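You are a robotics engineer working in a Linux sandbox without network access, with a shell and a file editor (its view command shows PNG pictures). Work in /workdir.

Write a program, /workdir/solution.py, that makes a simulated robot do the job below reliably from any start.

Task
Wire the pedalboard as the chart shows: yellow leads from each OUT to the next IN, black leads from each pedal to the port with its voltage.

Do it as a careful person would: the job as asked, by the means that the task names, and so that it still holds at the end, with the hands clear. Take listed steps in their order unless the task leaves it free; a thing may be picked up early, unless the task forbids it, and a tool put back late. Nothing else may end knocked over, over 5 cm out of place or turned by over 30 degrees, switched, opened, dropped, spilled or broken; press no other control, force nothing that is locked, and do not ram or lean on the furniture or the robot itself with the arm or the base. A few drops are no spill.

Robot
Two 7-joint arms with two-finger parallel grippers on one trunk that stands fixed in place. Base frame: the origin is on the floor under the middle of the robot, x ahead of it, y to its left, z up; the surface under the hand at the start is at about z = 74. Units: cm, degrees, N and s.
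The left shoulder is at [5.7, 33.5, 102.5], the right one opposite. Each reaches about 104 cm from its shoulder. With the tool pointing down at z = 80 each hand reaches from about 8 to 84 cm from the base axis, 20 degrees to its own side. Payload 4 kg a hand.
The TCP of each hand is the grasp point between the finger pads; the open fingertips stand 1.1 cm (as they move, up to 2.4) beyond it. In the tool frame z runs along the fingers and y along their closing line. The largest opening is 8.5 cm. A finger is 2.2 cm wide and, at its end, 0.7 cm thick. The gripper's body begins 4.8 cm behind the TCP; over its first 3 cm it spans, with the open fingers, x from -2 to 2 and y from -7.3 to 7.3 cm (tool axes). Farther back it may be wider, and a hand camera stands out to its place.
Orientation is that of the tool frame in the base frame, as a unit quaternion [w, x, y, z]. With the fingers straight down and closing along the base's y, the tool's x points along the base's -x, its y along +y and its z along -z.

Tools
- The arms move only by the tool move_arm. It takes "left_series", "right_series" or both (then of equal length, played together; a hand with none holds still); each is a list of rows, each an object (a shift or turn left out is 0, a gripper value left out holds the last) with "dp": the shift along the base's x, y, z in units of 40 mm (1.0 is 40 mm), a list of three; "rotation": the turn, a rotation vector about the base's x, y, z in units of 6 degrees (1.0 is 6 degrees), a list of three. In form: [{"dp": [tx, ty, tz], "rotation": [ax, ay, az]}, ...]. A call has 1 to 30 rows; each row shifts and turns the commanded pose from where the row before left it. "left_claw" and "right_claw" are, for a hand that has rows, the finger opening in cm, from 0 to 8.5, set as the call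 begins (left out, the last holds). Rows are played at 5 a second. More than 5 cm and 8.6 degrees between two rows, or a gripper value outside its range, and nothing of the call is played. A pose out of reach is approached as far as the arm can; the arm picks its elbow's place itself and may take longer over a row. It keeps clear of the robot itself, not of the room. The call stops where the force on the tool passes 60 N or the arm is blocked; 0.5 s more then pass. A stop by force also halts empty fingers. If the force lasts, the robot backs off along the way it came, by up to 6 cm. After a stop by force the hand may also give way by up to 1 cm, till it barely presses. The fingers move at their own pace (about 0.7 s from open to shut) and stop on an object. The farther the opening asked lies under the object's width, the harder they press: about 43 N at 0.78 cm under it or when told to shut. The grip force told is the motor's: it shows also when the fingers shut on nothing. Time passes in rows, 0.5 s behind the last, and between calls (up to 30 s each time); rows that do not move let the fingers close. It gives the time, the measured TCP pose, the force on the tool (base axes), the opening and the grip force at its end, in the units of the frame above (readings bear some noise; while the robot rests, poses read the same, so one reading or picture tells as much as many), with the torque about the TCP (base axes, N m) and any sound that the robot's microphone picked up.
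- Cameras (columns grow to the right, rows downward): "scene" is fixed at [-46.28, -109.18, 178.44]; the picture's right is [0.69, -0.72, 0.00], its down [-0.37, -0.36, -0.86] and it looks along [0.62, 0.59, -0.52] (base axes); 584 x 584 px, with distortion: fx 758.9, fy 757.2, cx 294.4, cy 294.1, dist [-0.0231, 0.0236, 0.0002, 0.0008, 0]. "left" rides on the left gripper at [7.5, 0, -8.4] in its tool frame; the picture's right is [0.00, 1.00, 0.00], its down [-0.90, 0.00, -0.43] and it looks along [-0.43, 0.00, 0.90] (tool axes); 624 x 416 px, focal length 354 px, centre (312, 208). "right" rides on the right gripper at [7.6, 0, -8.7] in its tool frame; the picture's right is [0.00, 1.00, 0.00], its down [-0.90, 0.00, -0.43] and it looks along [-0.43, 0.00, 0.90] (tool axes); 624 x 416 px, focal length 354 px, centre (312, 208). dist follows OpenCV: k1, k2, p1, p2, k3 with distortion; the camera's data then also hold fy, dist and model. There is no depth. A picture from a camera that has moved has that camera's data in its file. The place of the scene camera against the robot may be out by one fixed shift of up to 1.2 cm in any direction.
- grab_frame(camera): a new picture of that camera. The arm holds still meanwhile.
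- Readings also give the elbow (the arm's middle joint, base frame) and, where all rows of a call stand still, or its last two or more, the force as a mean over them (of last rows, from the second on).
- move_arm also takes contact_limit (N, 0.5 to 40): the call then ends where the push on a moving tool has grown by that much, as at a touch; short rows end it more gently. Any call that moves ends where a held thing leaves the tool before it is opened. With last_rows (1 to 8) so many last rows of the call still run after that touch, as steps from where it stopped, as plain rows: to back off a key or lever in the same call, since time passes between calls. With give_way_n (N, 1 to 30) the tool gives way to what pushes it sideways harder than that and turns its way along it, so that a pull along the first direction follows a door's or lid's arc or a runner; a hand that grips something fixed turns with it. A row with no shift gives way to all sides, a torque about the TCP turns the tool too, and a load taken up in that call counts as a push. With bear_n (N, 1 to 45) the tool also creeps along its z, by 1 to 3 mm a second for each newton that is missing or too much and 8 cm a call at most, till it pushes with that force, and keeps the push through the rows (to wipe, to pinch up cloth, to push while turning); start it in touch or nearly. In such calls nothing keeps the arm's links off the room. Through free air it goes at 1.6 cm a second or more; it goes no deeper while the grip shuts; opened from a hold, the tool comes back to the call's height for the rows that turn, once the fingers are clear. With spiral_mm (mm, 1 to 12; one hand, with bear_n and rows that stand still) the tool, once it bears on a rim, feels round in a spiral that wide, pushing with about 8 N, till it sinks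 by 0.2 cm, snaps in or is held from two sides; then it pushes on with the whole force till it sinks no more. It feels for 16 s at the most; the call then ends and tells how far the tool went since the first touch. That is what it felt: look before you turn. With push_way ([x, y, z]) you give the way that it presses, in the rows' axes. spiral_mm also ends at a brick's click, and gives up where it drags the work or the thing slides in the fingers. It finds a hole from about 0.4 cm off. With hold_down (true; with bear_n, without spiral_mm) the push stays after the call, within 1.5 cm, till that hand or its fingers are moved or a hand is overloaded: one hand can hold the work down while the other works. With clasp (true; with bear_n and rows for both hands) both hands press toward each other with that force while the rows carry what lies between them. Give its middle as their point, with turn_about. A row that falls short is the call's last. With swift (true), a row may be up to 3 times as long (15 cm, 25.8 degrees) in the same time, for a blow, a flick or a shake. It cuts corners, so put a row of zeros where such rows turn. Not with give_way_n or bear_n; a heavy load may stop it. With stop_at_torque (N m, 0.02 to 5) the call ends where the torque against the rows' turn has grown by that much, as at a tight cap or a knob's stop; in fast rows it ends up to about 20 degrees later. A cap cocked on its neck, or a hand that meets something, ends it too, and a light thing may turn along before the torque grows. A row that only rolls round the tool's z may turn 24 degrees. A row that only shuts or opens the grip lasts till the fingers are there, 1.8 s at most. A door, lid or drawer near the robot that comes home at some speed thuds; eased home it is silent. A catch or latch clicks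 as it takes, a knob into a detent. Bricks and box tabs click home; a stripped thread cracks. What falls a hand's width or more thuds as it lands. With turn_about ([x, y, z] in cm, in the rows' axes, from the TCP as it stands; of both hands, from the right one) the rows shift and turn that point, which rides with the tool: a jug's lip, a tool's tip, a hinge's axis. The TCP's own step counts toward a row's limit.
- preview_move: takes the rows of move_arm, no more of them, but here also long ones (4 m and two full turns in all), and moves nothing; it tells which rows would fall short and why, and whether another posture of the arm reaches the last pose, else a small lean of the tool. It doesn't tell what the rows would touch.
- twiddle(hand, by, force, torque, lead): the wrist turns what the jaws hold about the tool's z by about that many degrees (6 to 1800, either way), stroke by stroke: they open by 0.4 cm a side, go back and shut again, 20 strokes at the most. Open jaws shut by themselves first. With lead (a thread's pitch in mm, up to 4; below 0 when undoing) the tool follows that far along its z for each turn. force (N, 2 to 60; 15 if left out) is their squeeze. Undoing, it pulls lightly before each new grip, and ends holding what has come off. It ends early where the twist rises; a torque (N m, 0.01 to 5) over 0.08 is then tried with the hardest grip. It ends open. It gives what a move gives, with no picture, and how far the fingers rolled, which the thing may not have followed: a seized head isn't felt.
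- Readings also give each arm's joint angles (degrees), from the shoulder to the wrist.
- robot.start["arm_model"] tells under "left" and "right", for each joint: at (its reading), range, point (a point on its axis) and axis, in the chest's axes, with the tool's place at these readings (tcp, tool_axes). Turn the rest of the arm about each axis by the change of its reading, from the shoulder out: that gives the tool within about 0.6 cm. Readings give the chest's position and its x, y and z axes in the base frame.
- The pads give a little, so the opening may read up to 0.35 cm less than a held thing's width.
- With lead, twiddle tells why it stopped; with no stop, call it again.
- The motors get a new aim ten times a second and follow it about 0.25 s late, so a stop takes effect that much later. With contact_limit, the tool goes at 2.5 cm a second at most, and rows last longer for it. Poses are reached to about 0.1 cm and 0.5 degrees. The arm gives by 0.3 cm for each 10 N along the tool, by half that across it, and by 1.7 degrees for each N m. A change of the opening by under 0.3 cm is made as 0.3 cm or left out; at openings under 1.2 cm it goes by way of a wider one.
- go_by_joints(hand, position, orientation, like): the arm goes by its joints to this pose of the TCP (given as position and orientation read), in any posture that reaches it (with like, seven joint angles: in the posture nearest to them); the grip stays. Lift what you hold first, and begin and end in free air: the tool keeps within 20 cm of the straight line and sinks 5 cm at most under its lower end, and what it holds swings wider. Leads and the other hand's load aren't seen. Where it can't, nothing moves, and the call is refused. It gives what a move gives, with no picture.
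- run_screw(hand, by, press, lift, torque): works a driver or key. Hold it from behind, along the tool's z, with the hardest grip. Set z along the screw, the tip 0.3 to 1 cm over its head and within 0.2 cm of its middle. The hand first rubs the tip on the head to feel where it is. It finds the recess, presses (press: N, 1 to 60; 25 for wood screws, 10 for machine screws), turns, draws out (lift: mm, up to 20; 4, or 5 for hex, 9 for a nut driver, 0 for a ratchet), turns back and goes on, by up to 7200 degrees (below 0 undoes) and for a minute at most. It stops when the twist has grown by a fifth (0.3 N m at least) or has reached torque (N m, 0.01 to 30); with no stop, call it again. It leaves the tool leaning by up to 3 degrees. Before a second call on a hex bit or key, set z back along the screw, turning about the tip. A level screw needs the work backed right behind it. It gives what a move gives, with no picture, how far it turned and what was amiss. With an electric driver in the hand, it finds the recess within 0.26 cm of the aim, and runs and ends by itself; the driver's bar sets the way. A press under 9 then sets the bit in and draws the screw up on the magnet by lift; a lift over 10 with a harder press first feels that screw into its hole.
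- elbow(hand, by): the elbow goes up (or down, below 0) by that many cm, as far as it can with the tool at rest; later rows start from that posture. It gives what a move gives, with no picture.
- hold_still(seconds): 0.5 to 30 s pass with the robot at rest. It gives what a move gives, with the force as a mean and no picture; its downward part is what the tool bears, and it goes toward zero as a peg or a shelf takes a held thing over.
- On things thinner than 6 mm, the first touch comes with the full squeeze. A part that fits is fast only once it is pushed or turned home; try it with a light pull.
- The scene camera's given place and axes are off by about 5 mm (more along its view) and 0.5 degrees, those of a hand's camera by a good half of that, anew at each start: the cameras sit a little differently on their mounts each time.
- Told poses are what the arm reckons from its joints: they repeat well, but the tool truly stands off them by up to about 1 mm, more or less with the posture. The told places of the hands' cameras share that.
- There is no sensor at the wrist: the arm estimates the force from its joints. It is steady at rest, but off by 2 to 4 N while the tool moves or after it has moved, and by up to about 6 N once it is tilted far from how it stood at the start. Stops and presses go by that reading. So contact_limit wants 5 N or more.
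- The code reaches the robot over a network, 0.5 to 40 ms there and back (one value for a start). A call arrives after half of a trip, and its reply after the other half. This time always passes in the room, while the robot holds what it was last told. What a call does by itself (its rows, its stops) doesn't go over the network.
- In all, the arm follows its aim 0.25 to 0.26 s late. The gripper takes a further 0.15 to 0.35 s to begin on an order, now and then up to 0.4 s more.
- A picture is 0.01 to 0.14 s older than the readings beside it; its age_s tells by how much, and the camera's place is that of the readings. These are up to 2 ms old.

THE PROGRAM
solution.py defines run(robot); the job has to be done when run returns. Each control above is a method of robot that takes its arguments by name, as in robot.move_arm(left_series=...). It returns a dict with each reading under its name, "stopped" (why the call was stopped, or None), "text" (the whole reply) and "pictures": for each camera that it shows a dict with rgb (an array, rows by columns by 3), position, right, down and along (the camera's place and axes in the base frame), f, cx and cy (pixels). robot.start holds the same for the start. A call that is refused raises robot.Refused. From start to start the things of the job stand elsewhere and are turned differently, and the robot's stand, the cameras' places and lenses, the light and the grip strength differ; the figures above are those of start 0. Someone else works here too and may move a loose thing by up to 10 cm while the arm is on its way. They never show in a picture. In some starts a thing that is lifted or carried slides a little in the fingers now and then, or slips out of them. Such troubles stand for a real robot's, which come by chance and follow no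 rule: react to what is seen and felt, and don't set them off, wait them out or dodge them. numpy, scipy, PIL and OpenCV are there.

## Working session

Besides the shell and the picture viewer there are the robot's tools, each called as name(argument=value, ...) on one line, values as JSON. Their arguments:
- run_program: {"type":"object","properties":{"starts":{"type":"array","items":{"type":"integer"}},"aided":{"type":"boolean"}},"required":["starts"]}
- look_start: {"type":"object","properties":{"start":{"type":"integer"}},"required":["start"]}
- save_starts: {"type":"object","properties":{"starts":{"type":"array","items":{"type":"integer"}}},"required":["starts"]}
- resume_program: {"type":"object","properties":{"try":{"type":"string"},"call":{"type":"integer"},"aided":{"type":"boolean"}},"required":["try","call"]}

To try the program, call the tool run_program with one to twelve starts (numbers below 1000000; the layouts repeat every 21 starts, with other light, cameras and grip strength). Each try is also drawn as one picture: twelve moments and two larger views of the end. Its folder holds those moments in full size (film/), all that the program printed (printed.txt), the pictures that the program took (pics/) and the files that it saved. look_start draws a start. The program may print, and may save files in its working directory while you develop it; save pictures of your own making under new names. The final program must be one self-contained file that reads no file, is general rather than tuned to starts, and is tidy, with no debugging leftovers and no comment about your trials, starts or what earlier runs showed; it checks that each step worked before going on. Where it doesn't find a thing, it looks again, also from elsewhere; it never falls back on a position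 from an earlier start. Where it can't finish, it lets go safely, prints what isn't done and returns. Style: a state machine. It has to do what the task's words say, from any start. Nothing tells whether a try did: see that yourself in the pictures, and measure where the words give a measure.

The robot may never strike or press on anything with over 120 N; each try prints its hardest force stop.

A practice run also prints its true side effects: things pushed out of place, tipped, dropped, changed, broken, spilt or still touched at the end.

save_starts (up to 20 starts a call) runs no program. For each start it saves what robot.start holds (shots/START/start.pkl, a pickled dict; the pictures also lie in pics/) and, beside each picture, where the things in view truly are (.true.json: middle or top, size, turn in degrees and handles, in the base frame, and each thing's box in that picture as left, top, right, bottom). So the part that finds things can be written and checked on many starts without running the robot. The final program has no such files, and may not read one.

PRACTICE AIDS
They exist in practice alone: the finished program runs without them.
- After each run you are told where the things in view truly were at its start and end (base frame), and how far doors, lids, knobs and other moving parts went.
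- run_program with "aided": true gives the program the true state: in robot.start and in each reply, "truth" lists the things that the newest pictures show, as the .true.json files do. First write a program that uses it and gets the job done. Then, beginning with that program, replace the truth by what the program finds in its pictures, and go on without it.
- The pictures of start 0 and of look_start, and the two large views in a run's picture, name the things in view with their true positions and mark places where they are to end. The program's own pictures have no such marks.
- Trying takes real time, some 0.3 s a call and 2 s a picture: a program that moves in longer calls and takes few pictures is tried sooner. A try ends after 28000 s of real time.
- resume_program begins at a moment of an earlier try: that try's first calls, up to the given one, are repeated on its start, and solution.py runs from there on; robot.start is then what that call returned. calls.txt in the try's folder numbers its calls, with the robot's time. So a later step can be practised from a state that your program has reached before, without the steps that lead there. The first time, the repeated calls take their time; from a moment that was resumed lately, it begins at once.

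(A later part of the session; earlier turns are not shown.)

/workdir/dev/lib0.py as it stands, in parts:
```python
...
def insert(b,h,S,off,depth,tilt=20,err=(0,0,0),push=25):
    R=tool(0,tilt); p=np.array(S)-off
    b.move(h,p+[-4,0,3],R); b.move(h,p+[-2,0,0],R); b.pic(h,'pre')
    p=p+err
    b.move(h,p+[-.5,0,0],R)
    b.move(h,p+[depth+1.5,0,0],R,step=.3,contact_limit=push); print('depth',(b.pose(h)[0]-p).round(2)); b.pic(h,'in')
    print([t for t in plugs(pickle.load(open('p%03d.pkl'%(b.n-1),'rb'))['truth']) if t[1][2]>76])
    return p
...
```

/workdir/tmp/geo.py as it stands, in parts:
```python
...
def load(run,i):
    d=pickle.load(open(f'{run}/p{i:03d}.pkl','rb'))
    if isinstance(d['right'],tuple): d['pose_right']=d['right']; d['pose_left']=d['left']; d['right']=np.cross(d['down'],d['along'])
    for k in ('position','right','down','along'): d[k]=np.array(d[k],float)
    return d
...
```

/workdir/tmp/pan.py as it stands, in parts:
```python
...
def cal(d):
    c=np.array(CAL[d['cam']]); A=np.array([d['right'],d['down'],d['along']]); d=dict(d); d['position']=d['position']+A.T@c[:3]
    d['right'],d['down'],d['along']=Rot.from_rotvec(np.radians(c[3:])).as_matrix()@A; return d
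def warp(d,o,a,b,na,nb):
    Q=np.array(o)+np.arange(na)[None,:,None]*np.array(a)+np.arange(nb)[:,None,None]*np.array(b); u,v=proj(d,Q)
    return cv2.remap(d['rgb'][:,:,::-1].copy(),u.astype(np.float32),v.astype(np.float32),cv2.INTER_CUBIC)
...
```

View /workdir/tmp/v.png

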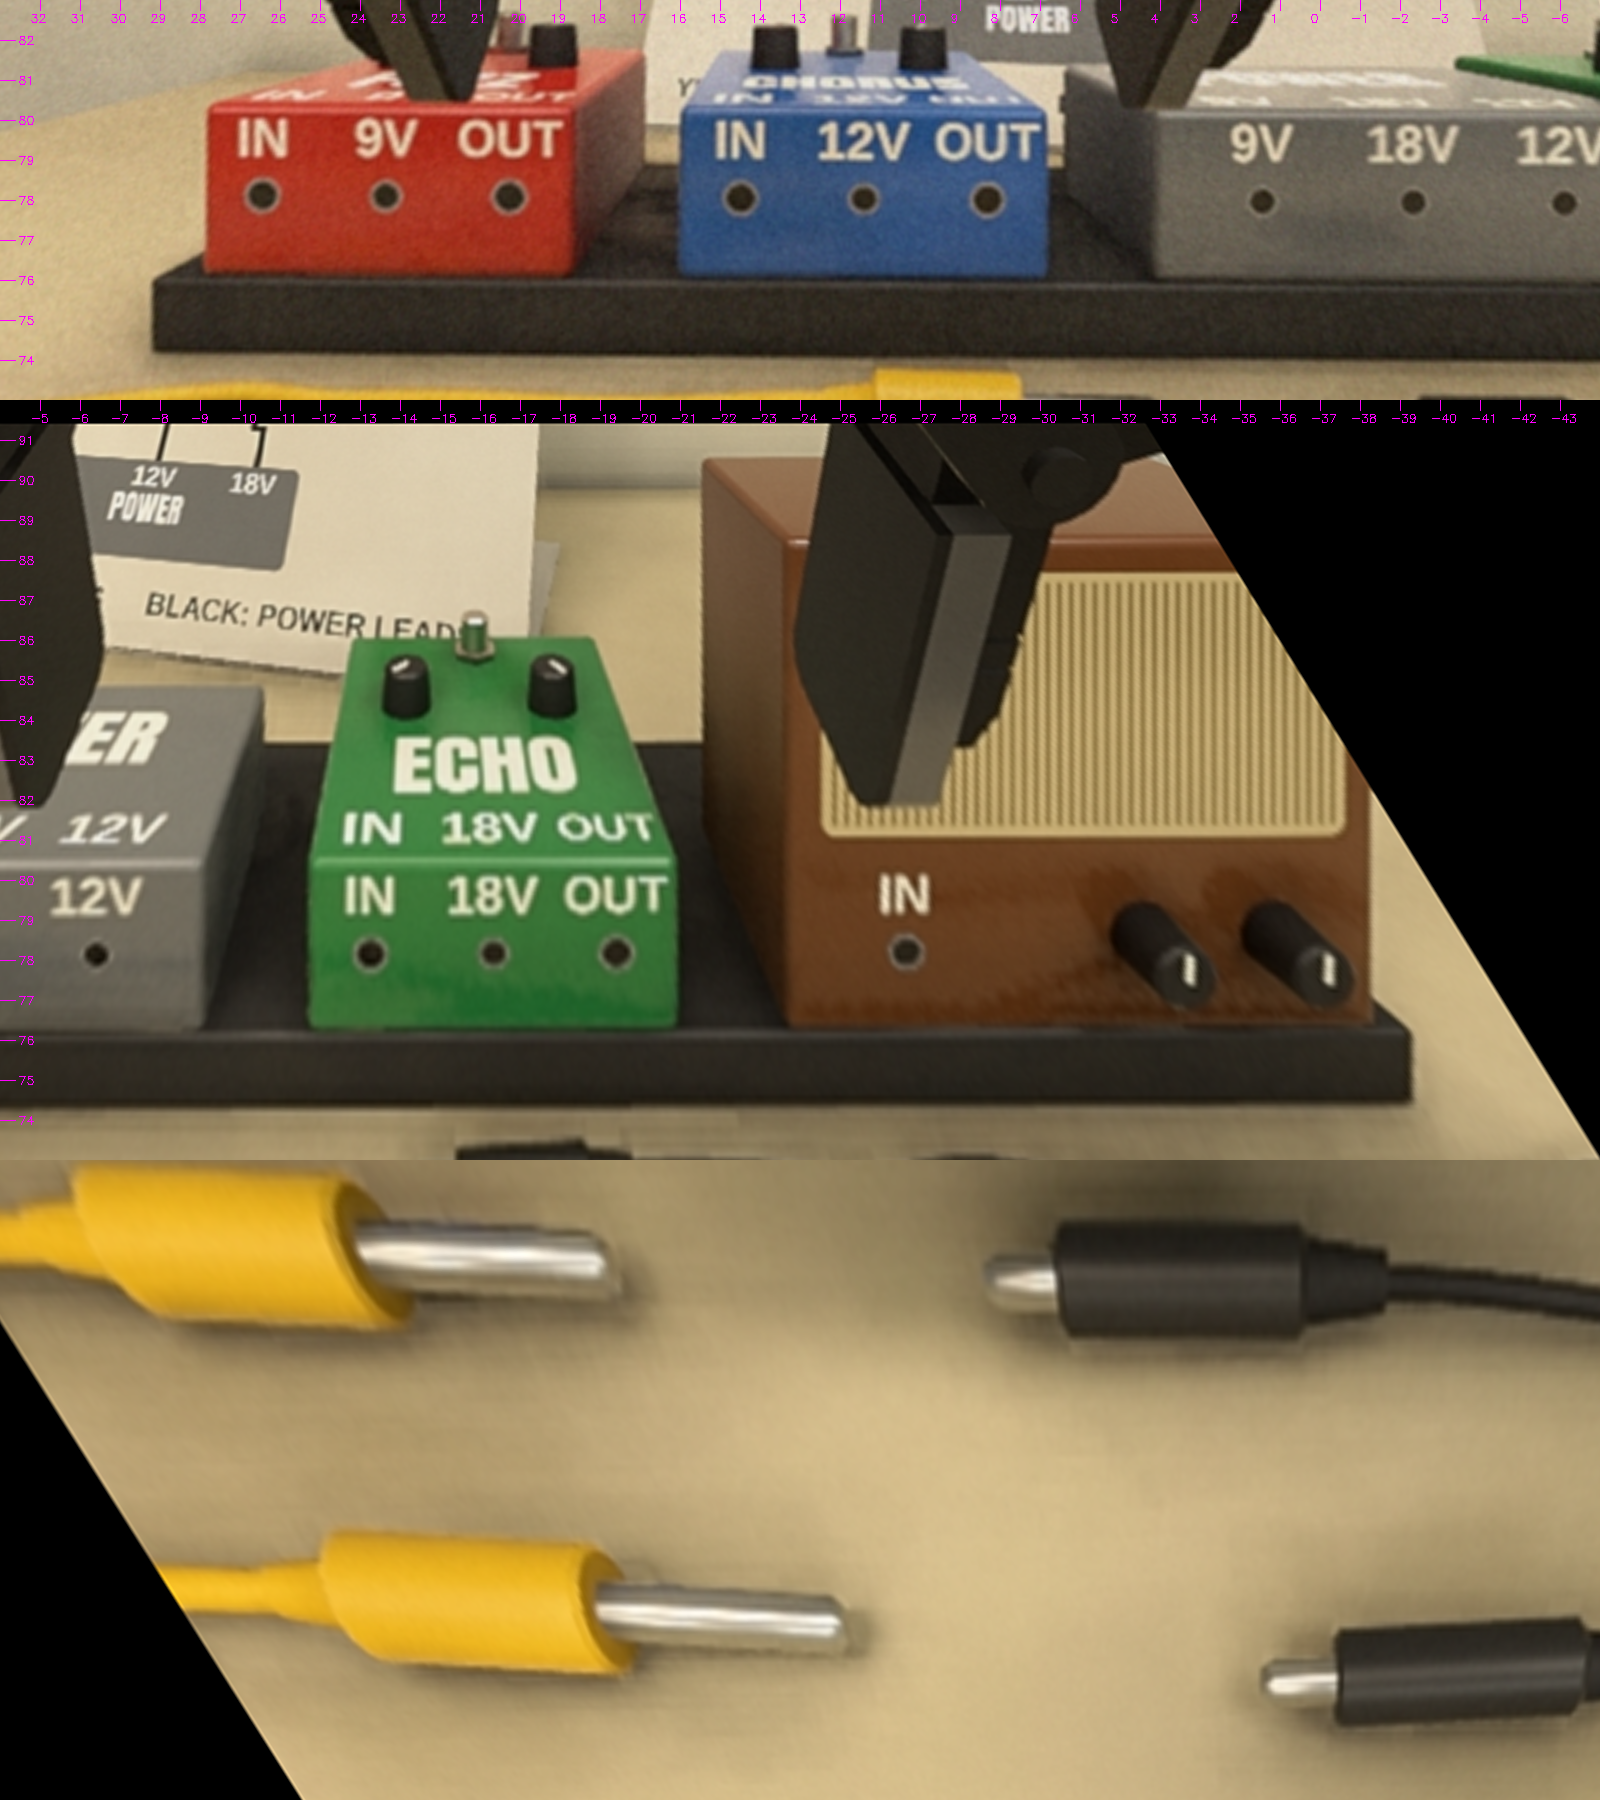

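run_program(starts=[0], aided=true)

```text
start 0: the program ran to its end; ended at 186 s after 93 calls; force stops 0; side effects: none; picture: runs/007_start0/film.png
truly, at the start (base frame, cm): patch lead middle [53.7, 21.0, 74.4]; patch plug middle [55.0, 38.3, 74.7], turned -4.0 degrees; patch plug middle [52.5, 3.7, 74.7], turned -4.0 degrees; patch lead middle [68.0, 26.3, 74.4]; patch plug middle [68.9, 43.6, 74.7], turned -3.0 degrees; patch plug middle [67.1, 8.9, 74.7], turned -3.0 degrees; patch lead middle [63.7, 23.3, 74.4]; patch plug middle [64.8, 40.6, 74.7], turned -4.0 degrees; patch plug middle [62.6, 6.0, 74.7], turned -4.0 degrees; power lead middle [67.6, -20.1, 74.3]; power plug middle [66.8, -1.7, 74.5], turned 0.0 degrees; power plug middle [65.9, -38.2, 74.6], turned -19.0 degrees; power lead middle [68.5, -35.3, 74.3]; power plug middle [68.8, -16.8, 74.6], turned 1.0 degrees; power plug middle [68.2, -53.9, 74.5], turned -1.0 degrees; power lead middle [62.8, -23.7, 74.3]
truly, at the end (base frame, cm): patch lead middle [53.4, 21.0, 74.4]; patch plug middle [55.0, 38.3, 74.7], turned -7.0 degrees; patch plug middle [52.5, 3.7, 74.7], turned -4.0 degrees; patch lead middle [68.0, 26.3, 74.4]; patch plug middle [68.9, 43.6, 74.7], turned -3.0 degrees; patch plug middle [67.1, 8.9, 74.7], turned -3.0 degrees; patch lead middle [59.3, 23.5, 74.9]; patch plug middle [57.7, 39.7, 74.7], turned -9.0 degrees; patch plug middle [70.2, 14.5, 78.1], turned 89.0 degrees; power lead middle [67.6, -20.1, 74.3]; power plug middle [66.8, -1.7, 74.5], turned 0.0 degrees; power plug middle [65.9, -38.2, 74.6], turned -19.0 degrees; power lead middle [68.5, -35.3, 74.3]; power plug middle [68.8, -16.8, 74.6], turned 1.0 degrees; power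 plug middle [68.2, -53.9, 74.5], turned -1.0 degrees; power lead middle [60.1, -14.2, 75.3]
[65.2  14.67 81.08] err [ 0.08 -0.06 -0.02] [-0.  -0.2  0. ] F [0.9, -2.1, 0.5] op 0.0 stop  []
pic 19 left pre wall 0.7
t=124.6 l [64.62 14.28 79.61] err [-0.84 -0.25 -0.28] [ 0.   1.1 -0.1] F [-16.1, -1.2, 2.6] op 0.0 stop  []
ERR [ 0.    0.   -0.15] t 141.3 depth [-1.24 -0.14 -0.53] [-10.2, -4.8, 4.1] None ["left joints allow a turn about the tool's z of: [240.0, -150.0]", 'the left tool went since the first touch: [-0.09, 0.13, -0.07]'] ['stopped', 'text', 'time', "left joints allow a turn about the tool's z of", 'the left tool went since the first touch', 'truth', 'pictures']
pic 20 left in wall 1.1
[('patch plug', [70.2, 14.5, 78.0], 90.0, 91)]
t=144.8 l [60.58 14.7  79.65] err [0.56 0.31 0.14] [-0.3 -0.8  0.3] F [-0.4, -1.4, -0.6] op 0.0 stop  []
pic 21 left pre wall 0.8
t=146.5 l [65.02 14.78 80.05] err [-0.44  0.25 -0.19] [-0.1  0.4 -0.1] F [-18.6, -1.2, 0.7] op 0.0 stop  []
ERR [0.  0.  0.2] t 159.5 depth [3.8  0.56 1.14] [-0.6, -2.6, -0.2] stopped in row 3 (left hand): it sank and bears again, or is held from two sides; the commanded pose is now the measured one ["left joints allow a turn about the tool's z of: [220.0, -150.0]", 'the left tool went since the first touch: [4.54, 0.31, 1.14]'] ['stopped', 'text', 'time', "left joints allow a turn about the tool's z of", 'the left tool went since the first touch', 'stopped in row 3 (left hand)', 'truth', 'pictures']
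pic 22 left in wall 1.3
[('patch plug', [70.2, 14.5, 78.1], 90.0, 91)]
t=163.0 l [65.1  15.14 81.26] err [0.04 0.05 0.08] [-0.  -0.2 -0. ] F [-0.4, -1.1, 0.8] op 0.0 stop  []
pic 23 left pre wall 0.8
t=164.6 l [64.85 14.39 79.93] err [-0.61  0.16 -0.11] [ 0.2  1.  -0.1] F [-14.3, -0.1, 3.4] op 0.0 stop  []
ERR [ 0.  -0.3  0. ] t 181.3 depth [-1.07 -0.31  0.1 ] [-8.0, -1.4, 1.4] None ["left joints allow a turn about the tool's z of: [240.0, -150.0]", 'the left tool went since the first touch: [-0.15, -0.13, 0.2]'] ['stopped', 'text', 'time', "left joints allow a turn about the tool's z of", 'the left tool went since the first touch', 'truth', 'pictures']
pic 24 left in wall 1.1
[('patch plug', [70.2, 14.5, 78.1], 91.0, 90)]
t=183.3 l [64.6  14.23 80.14] err [-0.09  0.01  0.  ] [0.1 0.2 0. ] F [-0.6, -3.4, -0.2] op 2.19 stop  []
t=184.4 l [64.08 14.28 86.32] err [0.39 0.06 0.18] [-0.4 -0.8  0.1] F [-0.5, -4.1, -1.9] op 2.19 stop  []
pic 25 left off wall 0.8
t=186.1 l [ 56.35  10.04 101.21] err [0.35 0.04 0.21] [-0.2 -1.  -0.2] F [1.1, -2.8, -1.0] op 8.52 stop  []
pic 26 left top wall 0.8
```

```bash
cd /workdir; grep -v '^pic' runs/007_start0/printed.txt | sed -E "s/\"(left|right) joints allow[^\"]*\",?//g; s/\['stopped', 'text.*//; s/stopped in row/ROW/; s/\((left|right) hand\)//; s/patch plug/Y/g; s/power plug/B/g; s/ +/ /g; s/\[\]//; s/the commanded pose is now the measured one//" | cut -c1-260 | sed -n '5,47p'
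```

```text
t=29.0 r [61.87 -5.55 81.6 ] err [ 0.05 -0.03 0.04] [-0.2 -0.1 -0.2] F [0.5, 1.6, 0.9] op 2.4 stop 
t=29.9 r [61.82 -5.58 77.2 ] err [-0. -0.06 0.04] [-0.1 -0.1 -0.2] F [-1.2, -0.1, 2.6] op 2.4 stop 
t=31.6 r [61.87 -5.6 76.53] err [ 0.05 -0.08 0.27] [-0.1 -0.1 -0.2] F [-0.5, 2.0, 6.2] op 2.4 stop 
t=32.3 r [61.85 -5.61 76.62] err [ 0.03 -0.09 0.01] [-0.2 -0.1 -0.2] F [-0.7, 2.4, 2.6] op 2.4 stop 
t=33.6 r [61.86 -5.61 76.63] err [ 0.04 -0.09 0.02] [-0.2 -0.1 -0.2] F [-0.5, 2.4, 2.8] op 1.11 stop 
t=34.5 r [61.87 -5.62 82.65] err [ 0.05 -0.1 0.04] [-0.2 -0.1 -0.2] F [0.7, 1.0, 1.9] op 1.11 stop 
t=36.0 r [62.12 -3.13 84.09] err [ 0.12 -0.13 0.09] [ 0. 0. -0.1] F [3.1, 1.2, 0.4] op 1.11 stop 
t=40.4 r [62.05 -3.15 84.03] err [ 0.05 -0.15 0.03] [-0. -0.2 0.1] F [2.8, -0.9, -0.3] op 1.11 stop 
t=42.4 r [67.47 -2.59 80.21] err [ 0.03 -0.04 0.03] [-0. -0.2 0.1] F [1.7, -1.0, 0.0] op 1.11 stop 
ERR [0 0 0] t 46.1 depth [1.33 0.14 0.01] [-1.9, -0.2, -0.5] ROW 3 : it sank and bears again, or is held from two sides;  [ 'the right tool went since the first touch: [0.9, 0.05, -0.02]', 'heard: snap'] 

t=48.4 r [66.63 -2.44 80.17] err [ 0.06 -0.03 -0.02] [ 0.1 -0.1 0. ] F [-0.3, -0.4, 1.2] op 1.11 stop ['heard: pop']
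t=50.0 r [67.41 -2.42 80.16] err [-0.03 -0.02 -0.02] [ 0. -0.1 0. ] F [0.9, -0.7, 0.4] op 1.11 stop 
ERR [0. 0.15 0. ] t 53.8 depth [1.32 0.15 0. ] [0.4, 0.4, 0.8] ROW 3 : it sank and bears again, or is held from two sides;  [ 'the right tool went since the first touch: [0.85, 0.04, 0.18]', 'heard: snap'] 

t=56.1 r [66.62 -2.48 80.16] err [ 0.06 -0.08 -0.02] [0. 0. 0.] F [1.2, -0.8, 2.1] op 1.11 stop ['heard: pop']
t=57.6 r [67.42 -2.55 79.96] err [-0.02 0. -0.07] [-0. -0.2 0.1] F [0.4, -0.1, 1.1] op 1.11 stop 
ERR [ 0. 0. -0.15] t 61.5 depth [ 1.32 0.14 -0.02] [-0.9, -1.8, 1.4] ROW 3 : it sank and bears again, or is held from two sides;  [ 'the right tool went since the first touch: [0.82, 0.07, 0.16]', 'heard: snap'] 

t=63.8 r [66.63 -2.44 80.11] err [ 0.07 -0.03 -0.05] [0. 0. 0.] F [2.5, -1.1, -0.6] op 1.11 stop ['heard: pop']
t=65.3 r [67.36 -2.55 80.23] err [-0.08 0. -0.15] [0.1 0.2 0.1] F [1.0, 0.5, -1.0] op 1.11 stop 
ERR [0. 0. 0.2] t 68.8 depth [ 1.4 0.09 -0.02] [-1.3, 0.3, 1.0] ROW 3 : it sank and bears again, or is held from two sides;  [ 'the right tool went since the first touch: [1.07, 0.04, 0.06]', 'heard: snap'] 

t=71.1 r [66.6 -2.45 80.18] err [-0.04 0.01 0.02] [ 0. 0. -0.1] F [0.8, -0.7, -1.6] op 1.11 stop ['heard: pop']
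t=72.8 r [67.43 -2.82 80.16] err [-0.01 0.03 -0.02] [ 0.1 -0. 0. ] F [-0.7, -1.1, 0.8] op 1.11 stop 
ERR [ 0. -0.3 0. ] t 76.7 depth [ 1.37 0.07 -0.04] [-1.0, -0.5, -0.2] ROW 3 : it sank and bears again, or is held from two sides;  [ 'the right tool went since the first touch: [1.05, 0.02, 0.19]', 'heard: snap'] 

t=77.8 r [69.11 -2.48 80.15] err [0. 0. 0.01] [0. 0. 0.] F [0.2, 0.0, 0.0] op 1.95 stop 
t=78.9 r [68.18 -2.4 86.1 ] err [ 0.07 0.08 -0.04] [0. 0. 0.] F [1.0, 0.8, 0.6] op 1.95 stop 
t=82.6 r [ 45.12 -37.97 102.9 ] err [ 0.12 0.03 -0.1 ] [ 0. -0.1 -0.1] F [0.8, 0.1, 0.3] op 1.95 stop 
t=84.7 l [55.04 20. 94.94] err [ 0.04 0. -0.06] [-0. 0.4 0.1] F [0.1, -1.4, 0.3] op 8.52 stop 
t=88.4 l [62.69 7.36 88.57] err [-0.01 -0.01 0.01] [ 0.1 -0. -0.2] F [-0.2, -2.5, -0.3] op 2.43 stop 
t=89.5 l [62.7 7.31 81.61] err [ 0. -0.06 0.05] [ 0.1 -0.1 -0.1] F [0.4, -2.2, 0.8] op 2.43 stop 
t=90.4 l [62.69 7.34 77.23] err [-0.01 -0.03 0.07] [-0. 0.1 -0.1] F [0.1, -2.0, 0.5] op 2.43 stop 
t=92.1 l [62.72 7.33 76.53] err [ 0.02 -0.04 0.27] [ 0.1 -0.1 -0.1] F [-1.1, -1.8, 4.2] op 2.49 stop 
t=92.8 l [62.71 7.34 76.63] err [ 0.01 -0.03 0.02] [ 0.1 -0. -0.1] F [-0.5, -1.8, -0.1] op 2.43 stop 
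t=94.1 l [62.72 7.33 76.68] err [ 0.02 -0.04 0.07] [ 0.1 -0. -0.1] F [-0.5, -1.2, -0.3] op 1.41 stop 
t=95.0 l [62.74 7.37 82.68] err [0.04 0. 0.07] [ 0.1 -0. -0.1] F [-1.4, -0.9, -0.8] op 1.41 stop 
t=98.7 l [60.97 13.97 84.13] err [-0.03 -0.03 0.13] [ 0. -0.1 -0.2] F [-0.3, -3.9, -0.5] op 1.41 stop 
t=100.5 l [65.45 14.41 80.13] err [-0.01 -0.12 0.09] [-0.1 0.2 -0.2] F [-1.7, -1.8, 0.4] op 1.41 stop 
ERR [0 0 0] t 106.1 depth [ 3.64 -0.04 0.29] [-3.5, -0.8, 0.3] ROW 3 : it sank and bears again, or is held from two sides;  [ 'the left tool went since the first touch: [2.32, -0.01, 0.17]', 'heard: snap'] 
[('Y', [70.2, 14.5, 78.1], 90.0, 90)]
t=109.6 l [64.94 14.51 80.27] err [ 0.04 0.02 -0.06] [ 0. 0. -0.1] F [-0.3, -1.4, 1.1] op 1.35 stop ['heard: pop']
```

```bash
cd /workdir; grep -v '^pic' runs/007_start0/printed.txt | sed -E "s/\"(left|right) joints allow[^\"]*\",?//g; s/\['stopped', 'text.*//; s/stopped in row/ROW/; s/\((left|right) hand\)//; s/patch plug/Y/g; s/power plug/B/g; s/ +/ /g; s/\[\]//; s/the commanded pose is now the measured one//" | cut -c1-260 | sed -n '48,52p'; grep '^pic' runs/007_start0/printed.txt | cut -d' ' -f2-4 | tr '\n' ';'
cat > tmp/zoom.py <<'E'
import sys,pickle,cv2,numpy as np
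run=sys.argv[1]; ims=[]
for i in sys.argv[2:]:
    d=pickle.load(open(f'{run}/p{int(i):03d}.pkl','rb')); im=cv2.rotate(np.ascontiguousarray(d['rgb'][:,:,::-1]),cv2.ROTATE_180)[20:240,262:362]
    im=(255*(im/255.)**.7).astype(np.uint8)
    im=cv2.resize(im,None,fx=3,fy=3,interpolation=cv2.INTER_CUBIC)
    cv2.putText(im,i+' '+str(d.get('tag','')),(5,18),0,.6,(255,0,255),2); ims.append(im)
n=6
while len(ims)%n and len(ims)>n: ims.append(np.zeros_like(ims[0]))
cv2.imwrite('tmp/v.png',np.vstack([np.hstack(ims[i:i+n]) for i in range(0,len(ims),n)]))
E
python3 tmp/zoom.py runs/007_start0 1 2 3 14 15 16
```

```text
t=111.2 l [65.39 14.61 79.96] err [-0.07 -0.07 -0.08] [-0.1 0.1 0.2] F [-0.2, -3.3, -1.4] op 1.35 stop 
ERR [0. 0.15 0. ] t 119.4 depth [3.86 0.2 1.06] [-2.5, -1.3, -0.1] ROW 3 : it sank and bears again, or is held from two sides;  [ 'the left tool went since the first touch: [2.85, 0.16, 1.11]', 'heard: snap'] 
[('Y', [70.2, 14.5, 78.1], 90.0, 91)]
t=123.0 l [65.2 14.67 81.08] err [ 0.08 -0.06 -0.02] [-0. -0.2 0. ] F [0.9, -2.1, 0.5] op 0.0 stop 
t=124.6 l [64.62 14.28 79.61] err [-0.84 -0.25 -0.28] [ 0. 1.1 -0.1] F [-16.1, -1.2, 2.6] op 0.0 stop 
0 right hover;1 right shut;2 right pre;3 right in;4 right pre;5 right in;6 right pre;7 right in;8 right pre;9 right in;10 right pre;11 right in;12 right off;13 left hover;14 left shut;15 left pre;16 left in;17 left pre;18 left in;19 left pre;20 left in;21 left pre;22 left in;23 left pre;24 left in;25 left off;26 left top;
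```

View /workdir/tmp/v.png

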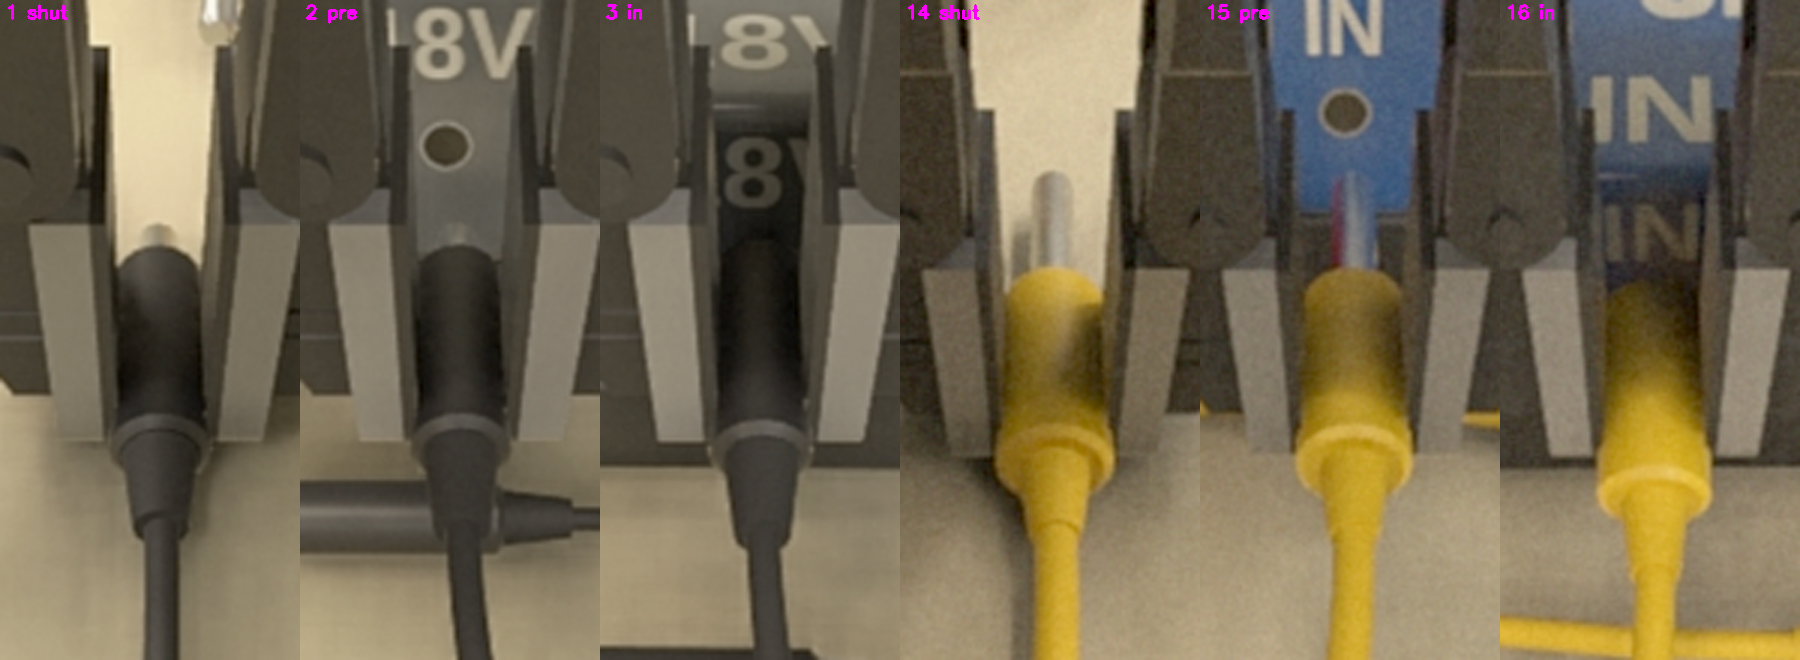

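```bash
cd /workdir; mkdir -p src; cat > src/a_head.py <<'E'
"""Wire a pedalboard: patch leads along the chart's signal chain, power leads to the matching ports.

The program is a state machine (see Job). It finds the board, calibrates the hand cameras on its
sockets and reads their labels and the chart. Then it surveys the leads and moves one plug at a time,
checking each step, until every link is made. Lengths are in cm, angles in degrees, forces in N.
"""
import itertools
import math
from dataclasses import dataclass, field

import cv2
import numpy as np
from scipy.ndimage import map_coordinates
from scipy.optimize import least_squares
from scipy.spatial.transform import Rotation

HANDS = ("left", "right")
SIDE = {"left": 1.0, "right": -1.0}
UP = np.array([0.0, 0.0, 1.0])
ROUGH_TABLE_Z = 74.0

E
cat > src/b_geom.py <<'E'
# ---------------------------------------------------------------- geometry

def heading(yaw, pitch=0.0):
    """Unit vector(s) that point along yaw and rise by pitch."""
    yaw, pitch = np.broadcast_arrays(np.radians(yaw), np.radians(pitch))
    return np.stack([np.cos(yaw) * np.cos(pitch), np.sin(yaw) * np.cos(pitch), np.sin(pitch)], -1)


def bearing(vector):
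    return math.degrees(math.atan2(vector[1], vector[0]))


def wrap(angle):
    return (angle + 180.0) % 360.0 - 180.0


def unit(vector):
    return vector / np.maximum(np.linalg.norm(vector, axis=-1, keepdims=True), 1e-9)


def gap(a, b):
    """Level distance between points."""
    return np.linalg.norm((np.asarray(a) - np.asarray(b))[..., :2], axis=-1)


def attitude(yaw, tilt, roll=0.0):
    """Tool axes: fingers down, leaning toward yaw by tilt, camera behind; roll leans the wrist right."""
    return Rotation.from_euler("ZXY", [yaw, roll, -tilt], degrees=True).as_matrix() @ np.diag([-1.0, 1.0, -1.0])


def peak_offset(before, peak, after):
    """Where a parabola through three samples peaks, from the middle one."""
    return 0.5 * (before - after) / min(before - 2 * peak + after, -1e-9)


@dataclass
class Frame:
    """The board's frame: u runs into the sockets, v to the left along them, h up from the table."""
    origin: np.ndarray
    yaw: float

    @property
    def axes(self):
        return np.array([heading(self.yaw), heading(self.yaw + 90.0), UP])

    def world(self, points):
        return self.origin + np.asarray(points, float) @ self.axes

    def local(self, points):
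        return (np.asarray(points, float) - self.origin) @ self.axes.T


# ---------------------------------------------------------------- pictures

class Picture:
    """A picture with its camera; mount is that camera's correction (shift, turn) in its own axes."""

    def __init__(self, data, mount=None, opening=None):
        self.rgb = np.asarray(data["rgb"], np.float32)
        self.told_eye = np.array(data["position"], float)
        self.told_axes = np.array([data["right"], data["down"], data["along"]], float)
        self.focal = np.array([data["f"], data.get("fy", data["f"])])
        self.centre = np.array([data["cx"], data["cy"]]) - 0.5
        self.opening = opening
        self.correct(np.zeros(6) if mount is None else mount)

    def correct(self, mount):
        self.eye = self.told_eye + mount[:3] @ self.told_axes
        self.axes = Rotation.from_rotvec(mount[3:], degrees=True).as_matrix() @ self.told_axes

    def project(self, points):
        seen = (points - self.eye) @ self.axes.T
        return seen[..., :2] / np.maximum(seen[..., 2:], 1e-3) * self.focal + self.centre

    def ray(self, pixel):
        return unit(np.append((pixel - self.centre) / self.focal, 1.0) @ self.axes)

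    def sample(self, image, points):
        """The image's values at a grid (rows by columns) of points in the room."""
        pixels = np.clip(self.project(points), -9, 9999).astype(np.float32)
        return cv2.remap(image, pixels, None, cv2.INTER_LINEAR, borderMode=cv2.BORDER_REPLICATE)

    def shows(self, points):
        """Whether points lie inside the picture and clear of the hand's own fingers."""
        pixels = self.project(points)
        column, row = pixels[..., 0], pixels[..., 1]
        inside = (column > 2) & (row > 2) & (column < self.rgb.shape[1] - 3) & (row < self.rgb.shape[0] - 3)
        if self.opening is None:
            return inside
        aside = np.abs(column - self.centre[0])
        fingertip = 14.5 * self.opening
        beside_fingers = (row < 238 + 0.35 * np.maximum(aside - fingertip - 60, 0)) | (aside < 0.8 * fingertip - 8)
        return inside & beside_fingers


def colour_masks(rgb):
    """Where a picture has the colour of each box on the board."""
    total = rgb.sum(-1) + 1.0
    red, green, blue = np.moveaxis(rgb, -1, 0) / total
    lit = total > 90
    return {"red": lit & (red > 0.57) & (green < 0.25),
            "blue": lit & (blue > 0.42) & (red < 0.23),
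            "green": lit & (green > 0.44) & (red < 0.33),
            "brown": lit & (red > 0.46) & (green > 0.25) & (green < 0.34) & (total < 380),
            "grey": lit & (np.abs(red - 0.35) < 0.045) & (np.abs(blue - 0.3) < 0.055) & (np.abs(green - 0.34) < 0.03)}


E
cat > src/c_board.py <<'E'
# ---------------------------------------------------------------- the board and the chart

PEDALS = ("red", "blue", "green")
SUPPLY, AMP = "grey", "brown"
SOCKET_H = 4.1                  # sockets over the table
PEDAL_H, PEDAL_DEPTH = 6.4, 11.0


def rough_board(pictures):
    """The board's frame from the row of coloured pedals, or None; good to a few cm."""
    xs, ys = np.arange(-10.0, 115.0), np.arange(-100.0, 100.0)
    grid = np.stack([*np.meshgrid(xs, ys, indexing="ij"), np.full((len(xs), len(ys)), ROUGH_TABLE_Z)], -1)
    votes = {colour: np.zeros(grid.shape[:2], np.float32) for colour in PEDALS}
    for picture in pictures:
        masks = colour_masks(picture.rgb)
        for colour, height in itertools.product(PEDALS, (PEDAL_H - 2.5, PEDAL_H)):
            points = grid + height * UP
            votes[colour] += picture.sample(masks[colour].astype(np.float32), points) * picture.shows(points)
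    candidates = []
    for colour in PEDALS:
        smooth = cv2.GaussianBlur(votes[colour], (0, 0), 3.0)
        peaks = (smooth == cv2.dilate(smooth, np.ones((9, 9), np.uint8))) & (smooth > 0.25)
        candidates.append(sorted(zip(smooth[peaks], grid[peaks]), key=lambda peak: -peak[0])[:5])
    best, best_score = None, -np.inf
    for row in itertools.product(*candidates):
        places = np.array([place for _, place in row])
        middle = places.mean(0)
        _, spread, directions = np.linalg.svd(places - middle)
        apart = [gap(a, b) for a, b in itertools.combinations(places, 2)]
        score = sum(math.log(strength) for strength, _ in row) - 0.3 * spread[1] - 0.03 * gap(middle, (0, 0, 0))
        if min(apart) > 7 and max(apart) < 55 and spread[1] < 4 and score > best_score:
            inward = directions[1] * np.sign(directions[1] @ middle)
            best, best_score = Frame(middle - inward * 0.42 * PEDAL_DEPTH, bearing(inward)), score
    return best
E
cat > tmp/t_rough.py <<'E'
import pickle,json,time
exec(''.join(open('src/'+f).read() for f in('a_head.py','b_geom.py','c_board.py')))
outs=[]
for s in range(21):
    d=pickle.load(open(f'shots/{s}/start.pkl','rb')); P=d.get('pictures') or d
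    pics=[Picture(P[c],opening=None if c=='scene' else 8.5) for c in('scene','left','right')]
    t=time.time(); f=rough_board(pics); f1=rough_board(pics[:1]); f2=rough_board(pics[1:])
    T={tuple(t['centre']):t for c in('scene','left','right') for t in json.load(open(f'shots/{s}/pics/000_{c}.true.json'))['things'] if 'plug' in t['name']}
    g=lambda f: None if f is None else (f.origin[:2].round(1).tolist(),round(f.yaw,1))
    print(s,g(f),'scene',g(f1),'hands',g(f2),'| max u',[(np.round(f.local(c)[:2]).astype(int).tolist()) for c in T if f and f.local(c)[0]>-7])
E
python3 tmp/t_rough.py
```

```text
0 ([71.4, 6.7], -8.5) scene None hands ([72.7, 7.3], 4.1) | max u [[-5, 2], [-3, -9], [1, -45], [1, -24], [6, -60]]
1 ([73.4, 1.1], 2.9) scene ([74.0, 1.6], 0.3) hands None | max u [[-3, 22], [-4, 33]]
2 None scene ([66.4, 9.2], -2.7) hands ([73.7, 6.7], -0.4) | max u []
3 ([73.4, 1.1], 3.5) scene ([69.4, 1.9], -2.5) hands ([74.7, 1.0], -0.4) | max u []
4 ([72.8, 2.0], -8.1) scene ([72.4, 2.4], -9.4) hands None | max u [[-2, -23], [-6, -59]]
5 ([68.4, -3.9], -1.7) scene ([67.7, -4.2], -2.1) hands None | max u [[0, 35], [-7, 32], [-3, -3]]
6 ([52.1, 52.7], 46.1) scene ([47.7, 39.4], 45.1) hands ([52.1, 53.4], 45.0) | max u [[-6, 33], [-6, -2]]
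7 ([72.8, 2.6], -7.5) scene ([73.8, 3.9], -11.3) hands ([79.0, 2.0], 0.0) | max u []
8 ([74.0, -5.0], 0.2) scene ([74.0, -5.4], 0.3) hands None | max u [[0, 37], [-7, 3], [-6, -57], [-7, -47]]
9 None scene ([68.0, 9.2], -2.0) hands ([71.8, 13.2], -10.3) | max u []
10 ([74.7, 6.4], -0.4) scene ([74.4, 6.4], -5.2) hands ([79.0, 7.0], 0.0) | max u []
11 ([70.1, 10.8], -5.9) scene ([69.4, 10.8], -6.1) hands None | max u [[-6, 26], [-2, -9], [-4, 0], [0, -41]]
12 ([71.4, 1.8], -9.4) scene ([70.8, 1.5], -10.1) hands ([78.0, 1.7], 0.0) | max u [[-6, 34], [-4, 0], [-1, -18], [-3, -55]]
13 ([72.8, 3.3], -7.7) scene ([74.1, 5.5], -6.6) hands ([73.7, 2.0], -0.4) | max u [[-4, -4], [2, -62]]
14 ([72.1, 7.9], -7.6) scene ([67.7, 10.6], -3.6) hands ([75.0, 5.8], -1.5) | max u [[-6, 3], [-1, -24], [-2, -61]]
15 ([74.4, -8.6], 2.7) scene ([114.0, -13.0], 0.0) hands None | max u [[-6, 38], [-4, 4], [-4, 27]]
16 None scene None hands None | max u []
17 ([78.0, 1.7], 0.0) scene ([73.0, 2.2], 1.2) hands ([74.0, 1.3], 0.4) | max u [[-7, 32]]
18 ([71.4, 3.0], -4.5) scene ([70.1, 2.9], -3.3) hands ([73.7, 2.4], -0.5) | max u [[-2, 0], [-5, 34], [-7, -4]]
19 ([72.1, -7.7], -7.9) scene ([72.5, -7.5], -10.8) hands ([72.4, -8.0], -4.7) | max u [[-6, 3], [-2, -18], [3, -54]]
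20 ([73.4, 1.7], 3.6) scene ([67.7, 4.6], -3.6) hands ([74.7, 1.0], -0.3) | max u [[-6, -21], [-6, -58]]
```

```bash
cd /workdir; cat > tmp/lab.py <<'E'
import sys; sys.path.insert(0,'tmp')
from pan import *
run='runs/004_start0'
src={'IN':[(8,70.86,-13.19,78.16),(11,70.86,-13.19,78.16)],'OUT':[(8,70.87,-19.34,78.17),(11,70.87,-19.34,78.17)],'9V':[(2,70.55,1.49,77.98),(8,70.82,1.2,78.13)],'12V':[(8,70.86,-6.34,78.14),(11,70.86,-6.34,78.14)],'18V':[(8,70.85,-2.57,78.13),(11,70.88,-16.27,78.16)]}
rows=['']*10
for k,L in src.items():
    acc=0
    for i,x,y,z in L:
        d=cal(load(run,i)); im=warp(d,[x,y+1.375-.0125,z+2.075-.0125],[0,-.025,0],[0,0,-.025],110,50).min(2).astype(float)
        lo,hi=np.percentile(im,20),np.percentile(im,95); acc=acc+np.clip((im-lo)/(hi-lo),0,1)/len(L)
    a=cv2.resize(acc,(22,10),interpolation=cv2.INTER_AREA)
    for r in range(10): rows[r]+=''.join(' .+#'[int(np.clip(round(v*3-.1),0,3))] for v in a[r])+'|'
print('\n'.join(rows))
E
python3 tmp/lab.py
python3 - <<'E'
import pickle,numpy as np,cv2
d=pickle.load(open('/workdir/shots/4/start.pkl','rb')); P=d['scene']; p=np.array(d['right_position'])
def proj(Q):
    Q=Q-P['position']; z=Q@P['along']; return (P['f']*(Q@P['right'])/z+P['cx']-.5).astype(np.float32),(P['fy']*(Q@P['down'])/z+P['cy']-.5).astype(np.float32)
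X,Z=np.meshgrid(np.arange(-13,9,.04),np.arange(22,-4,-.04))
ims=[]
for s,h,ax in ((4,'right',0),(10,'right',0),(11,'left',1)):
    d=pickle.load(open(f'/workdir/shots/{s}/start.pkl','rb')); P=d['scene']; p=np.array(d[h+'_position'])
    Q=p+(np.stack([X,0*X,Z],-1) if ax==0 else np.stack([0*X,X+2,Z],-1)); u,v=proj(Q); im=cv2.remap(P['rgb'][:,:,::-1].copy(),u,v,cv2.INTER_CUBIC); im=(255*(im/255.)**.6).astype(np.uint8)
    for x in range(-12,9,2): cv2.line(im,((x+13)*25,0),((x+13)*25,650),(255,0,255) if x==(0 if ax==0 else -2) else (255,200,255)); cv2.putText(im,str(x if ax==0 else x+2),((x+13)*25,640),0,.4,(0,0,255))
    for z in range(-2,22,2): cv2.line(im,(0,(22-z)*25),(550,(22-z)*25),(255,200,255)); cv2.putText(im,str(z),(0,(22-z)*25),0,.4,(0,0,255))
    ims.append(im)
cv2.imwrite('/workdir/tmp/v.png',np.hstack(ims))
E
```

```text
                      |                      |                      |                      |                      |
      .. .+   +.      |  .++.  ..   ......++ |      +++ .+.  .+.    |   .+.   ++. ..   ..  |   .+.  .+++ ++   ++  |
      ++ +#+  #.      | +#++#+ .#   #++++#++.|     +#+#+.#+  +#     |  .##.  #++#..#.  ++  |  +##. .#++#..#.  ++  |
      ++ ++#. #.      | #+  .#..#   ++  +#   |     ++ .#.++  ++     |  ..#.  .  ++ #. .#.  |  ..#. .#. +. +. .#.  |
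      ++ ++++ #.      |.#.   ++.#   #+  +#   |     ++.+#..#..#.     |    #.    .#. ++ .#   |    #.  ++++  ++ ++   |
      ++ ++.#.#.      |.#.   ++.#   #+  .#   |     .##+#. +.++      |    #.   +#.  .#.++   |    #+  ++++. .#.+.   |
      ++ ++ ++#.      | ++  .#..#. .#.  .#   |      . +#  ++++      |    #.  .#.    +++.   |    ++ .#. ++  +++.   |
      ++ #+ .##.      | .#++#+  +#+#+.  +#   |     +#+#+  .##.      |  ..#+..#+...  +#+    |  .+#++.#++#+  +#+    |
      ++ +.  .+.      |  .++.    .+..   ..   |      +++    +.       |  +++++.+++++  .+.    |  +++++ .++.   .+.    |
                      |                      |                      |                      |                      |Traceback (most recent call last):
  File "<stdin>", line 2, in <module>
KeyError: 'scene'
```

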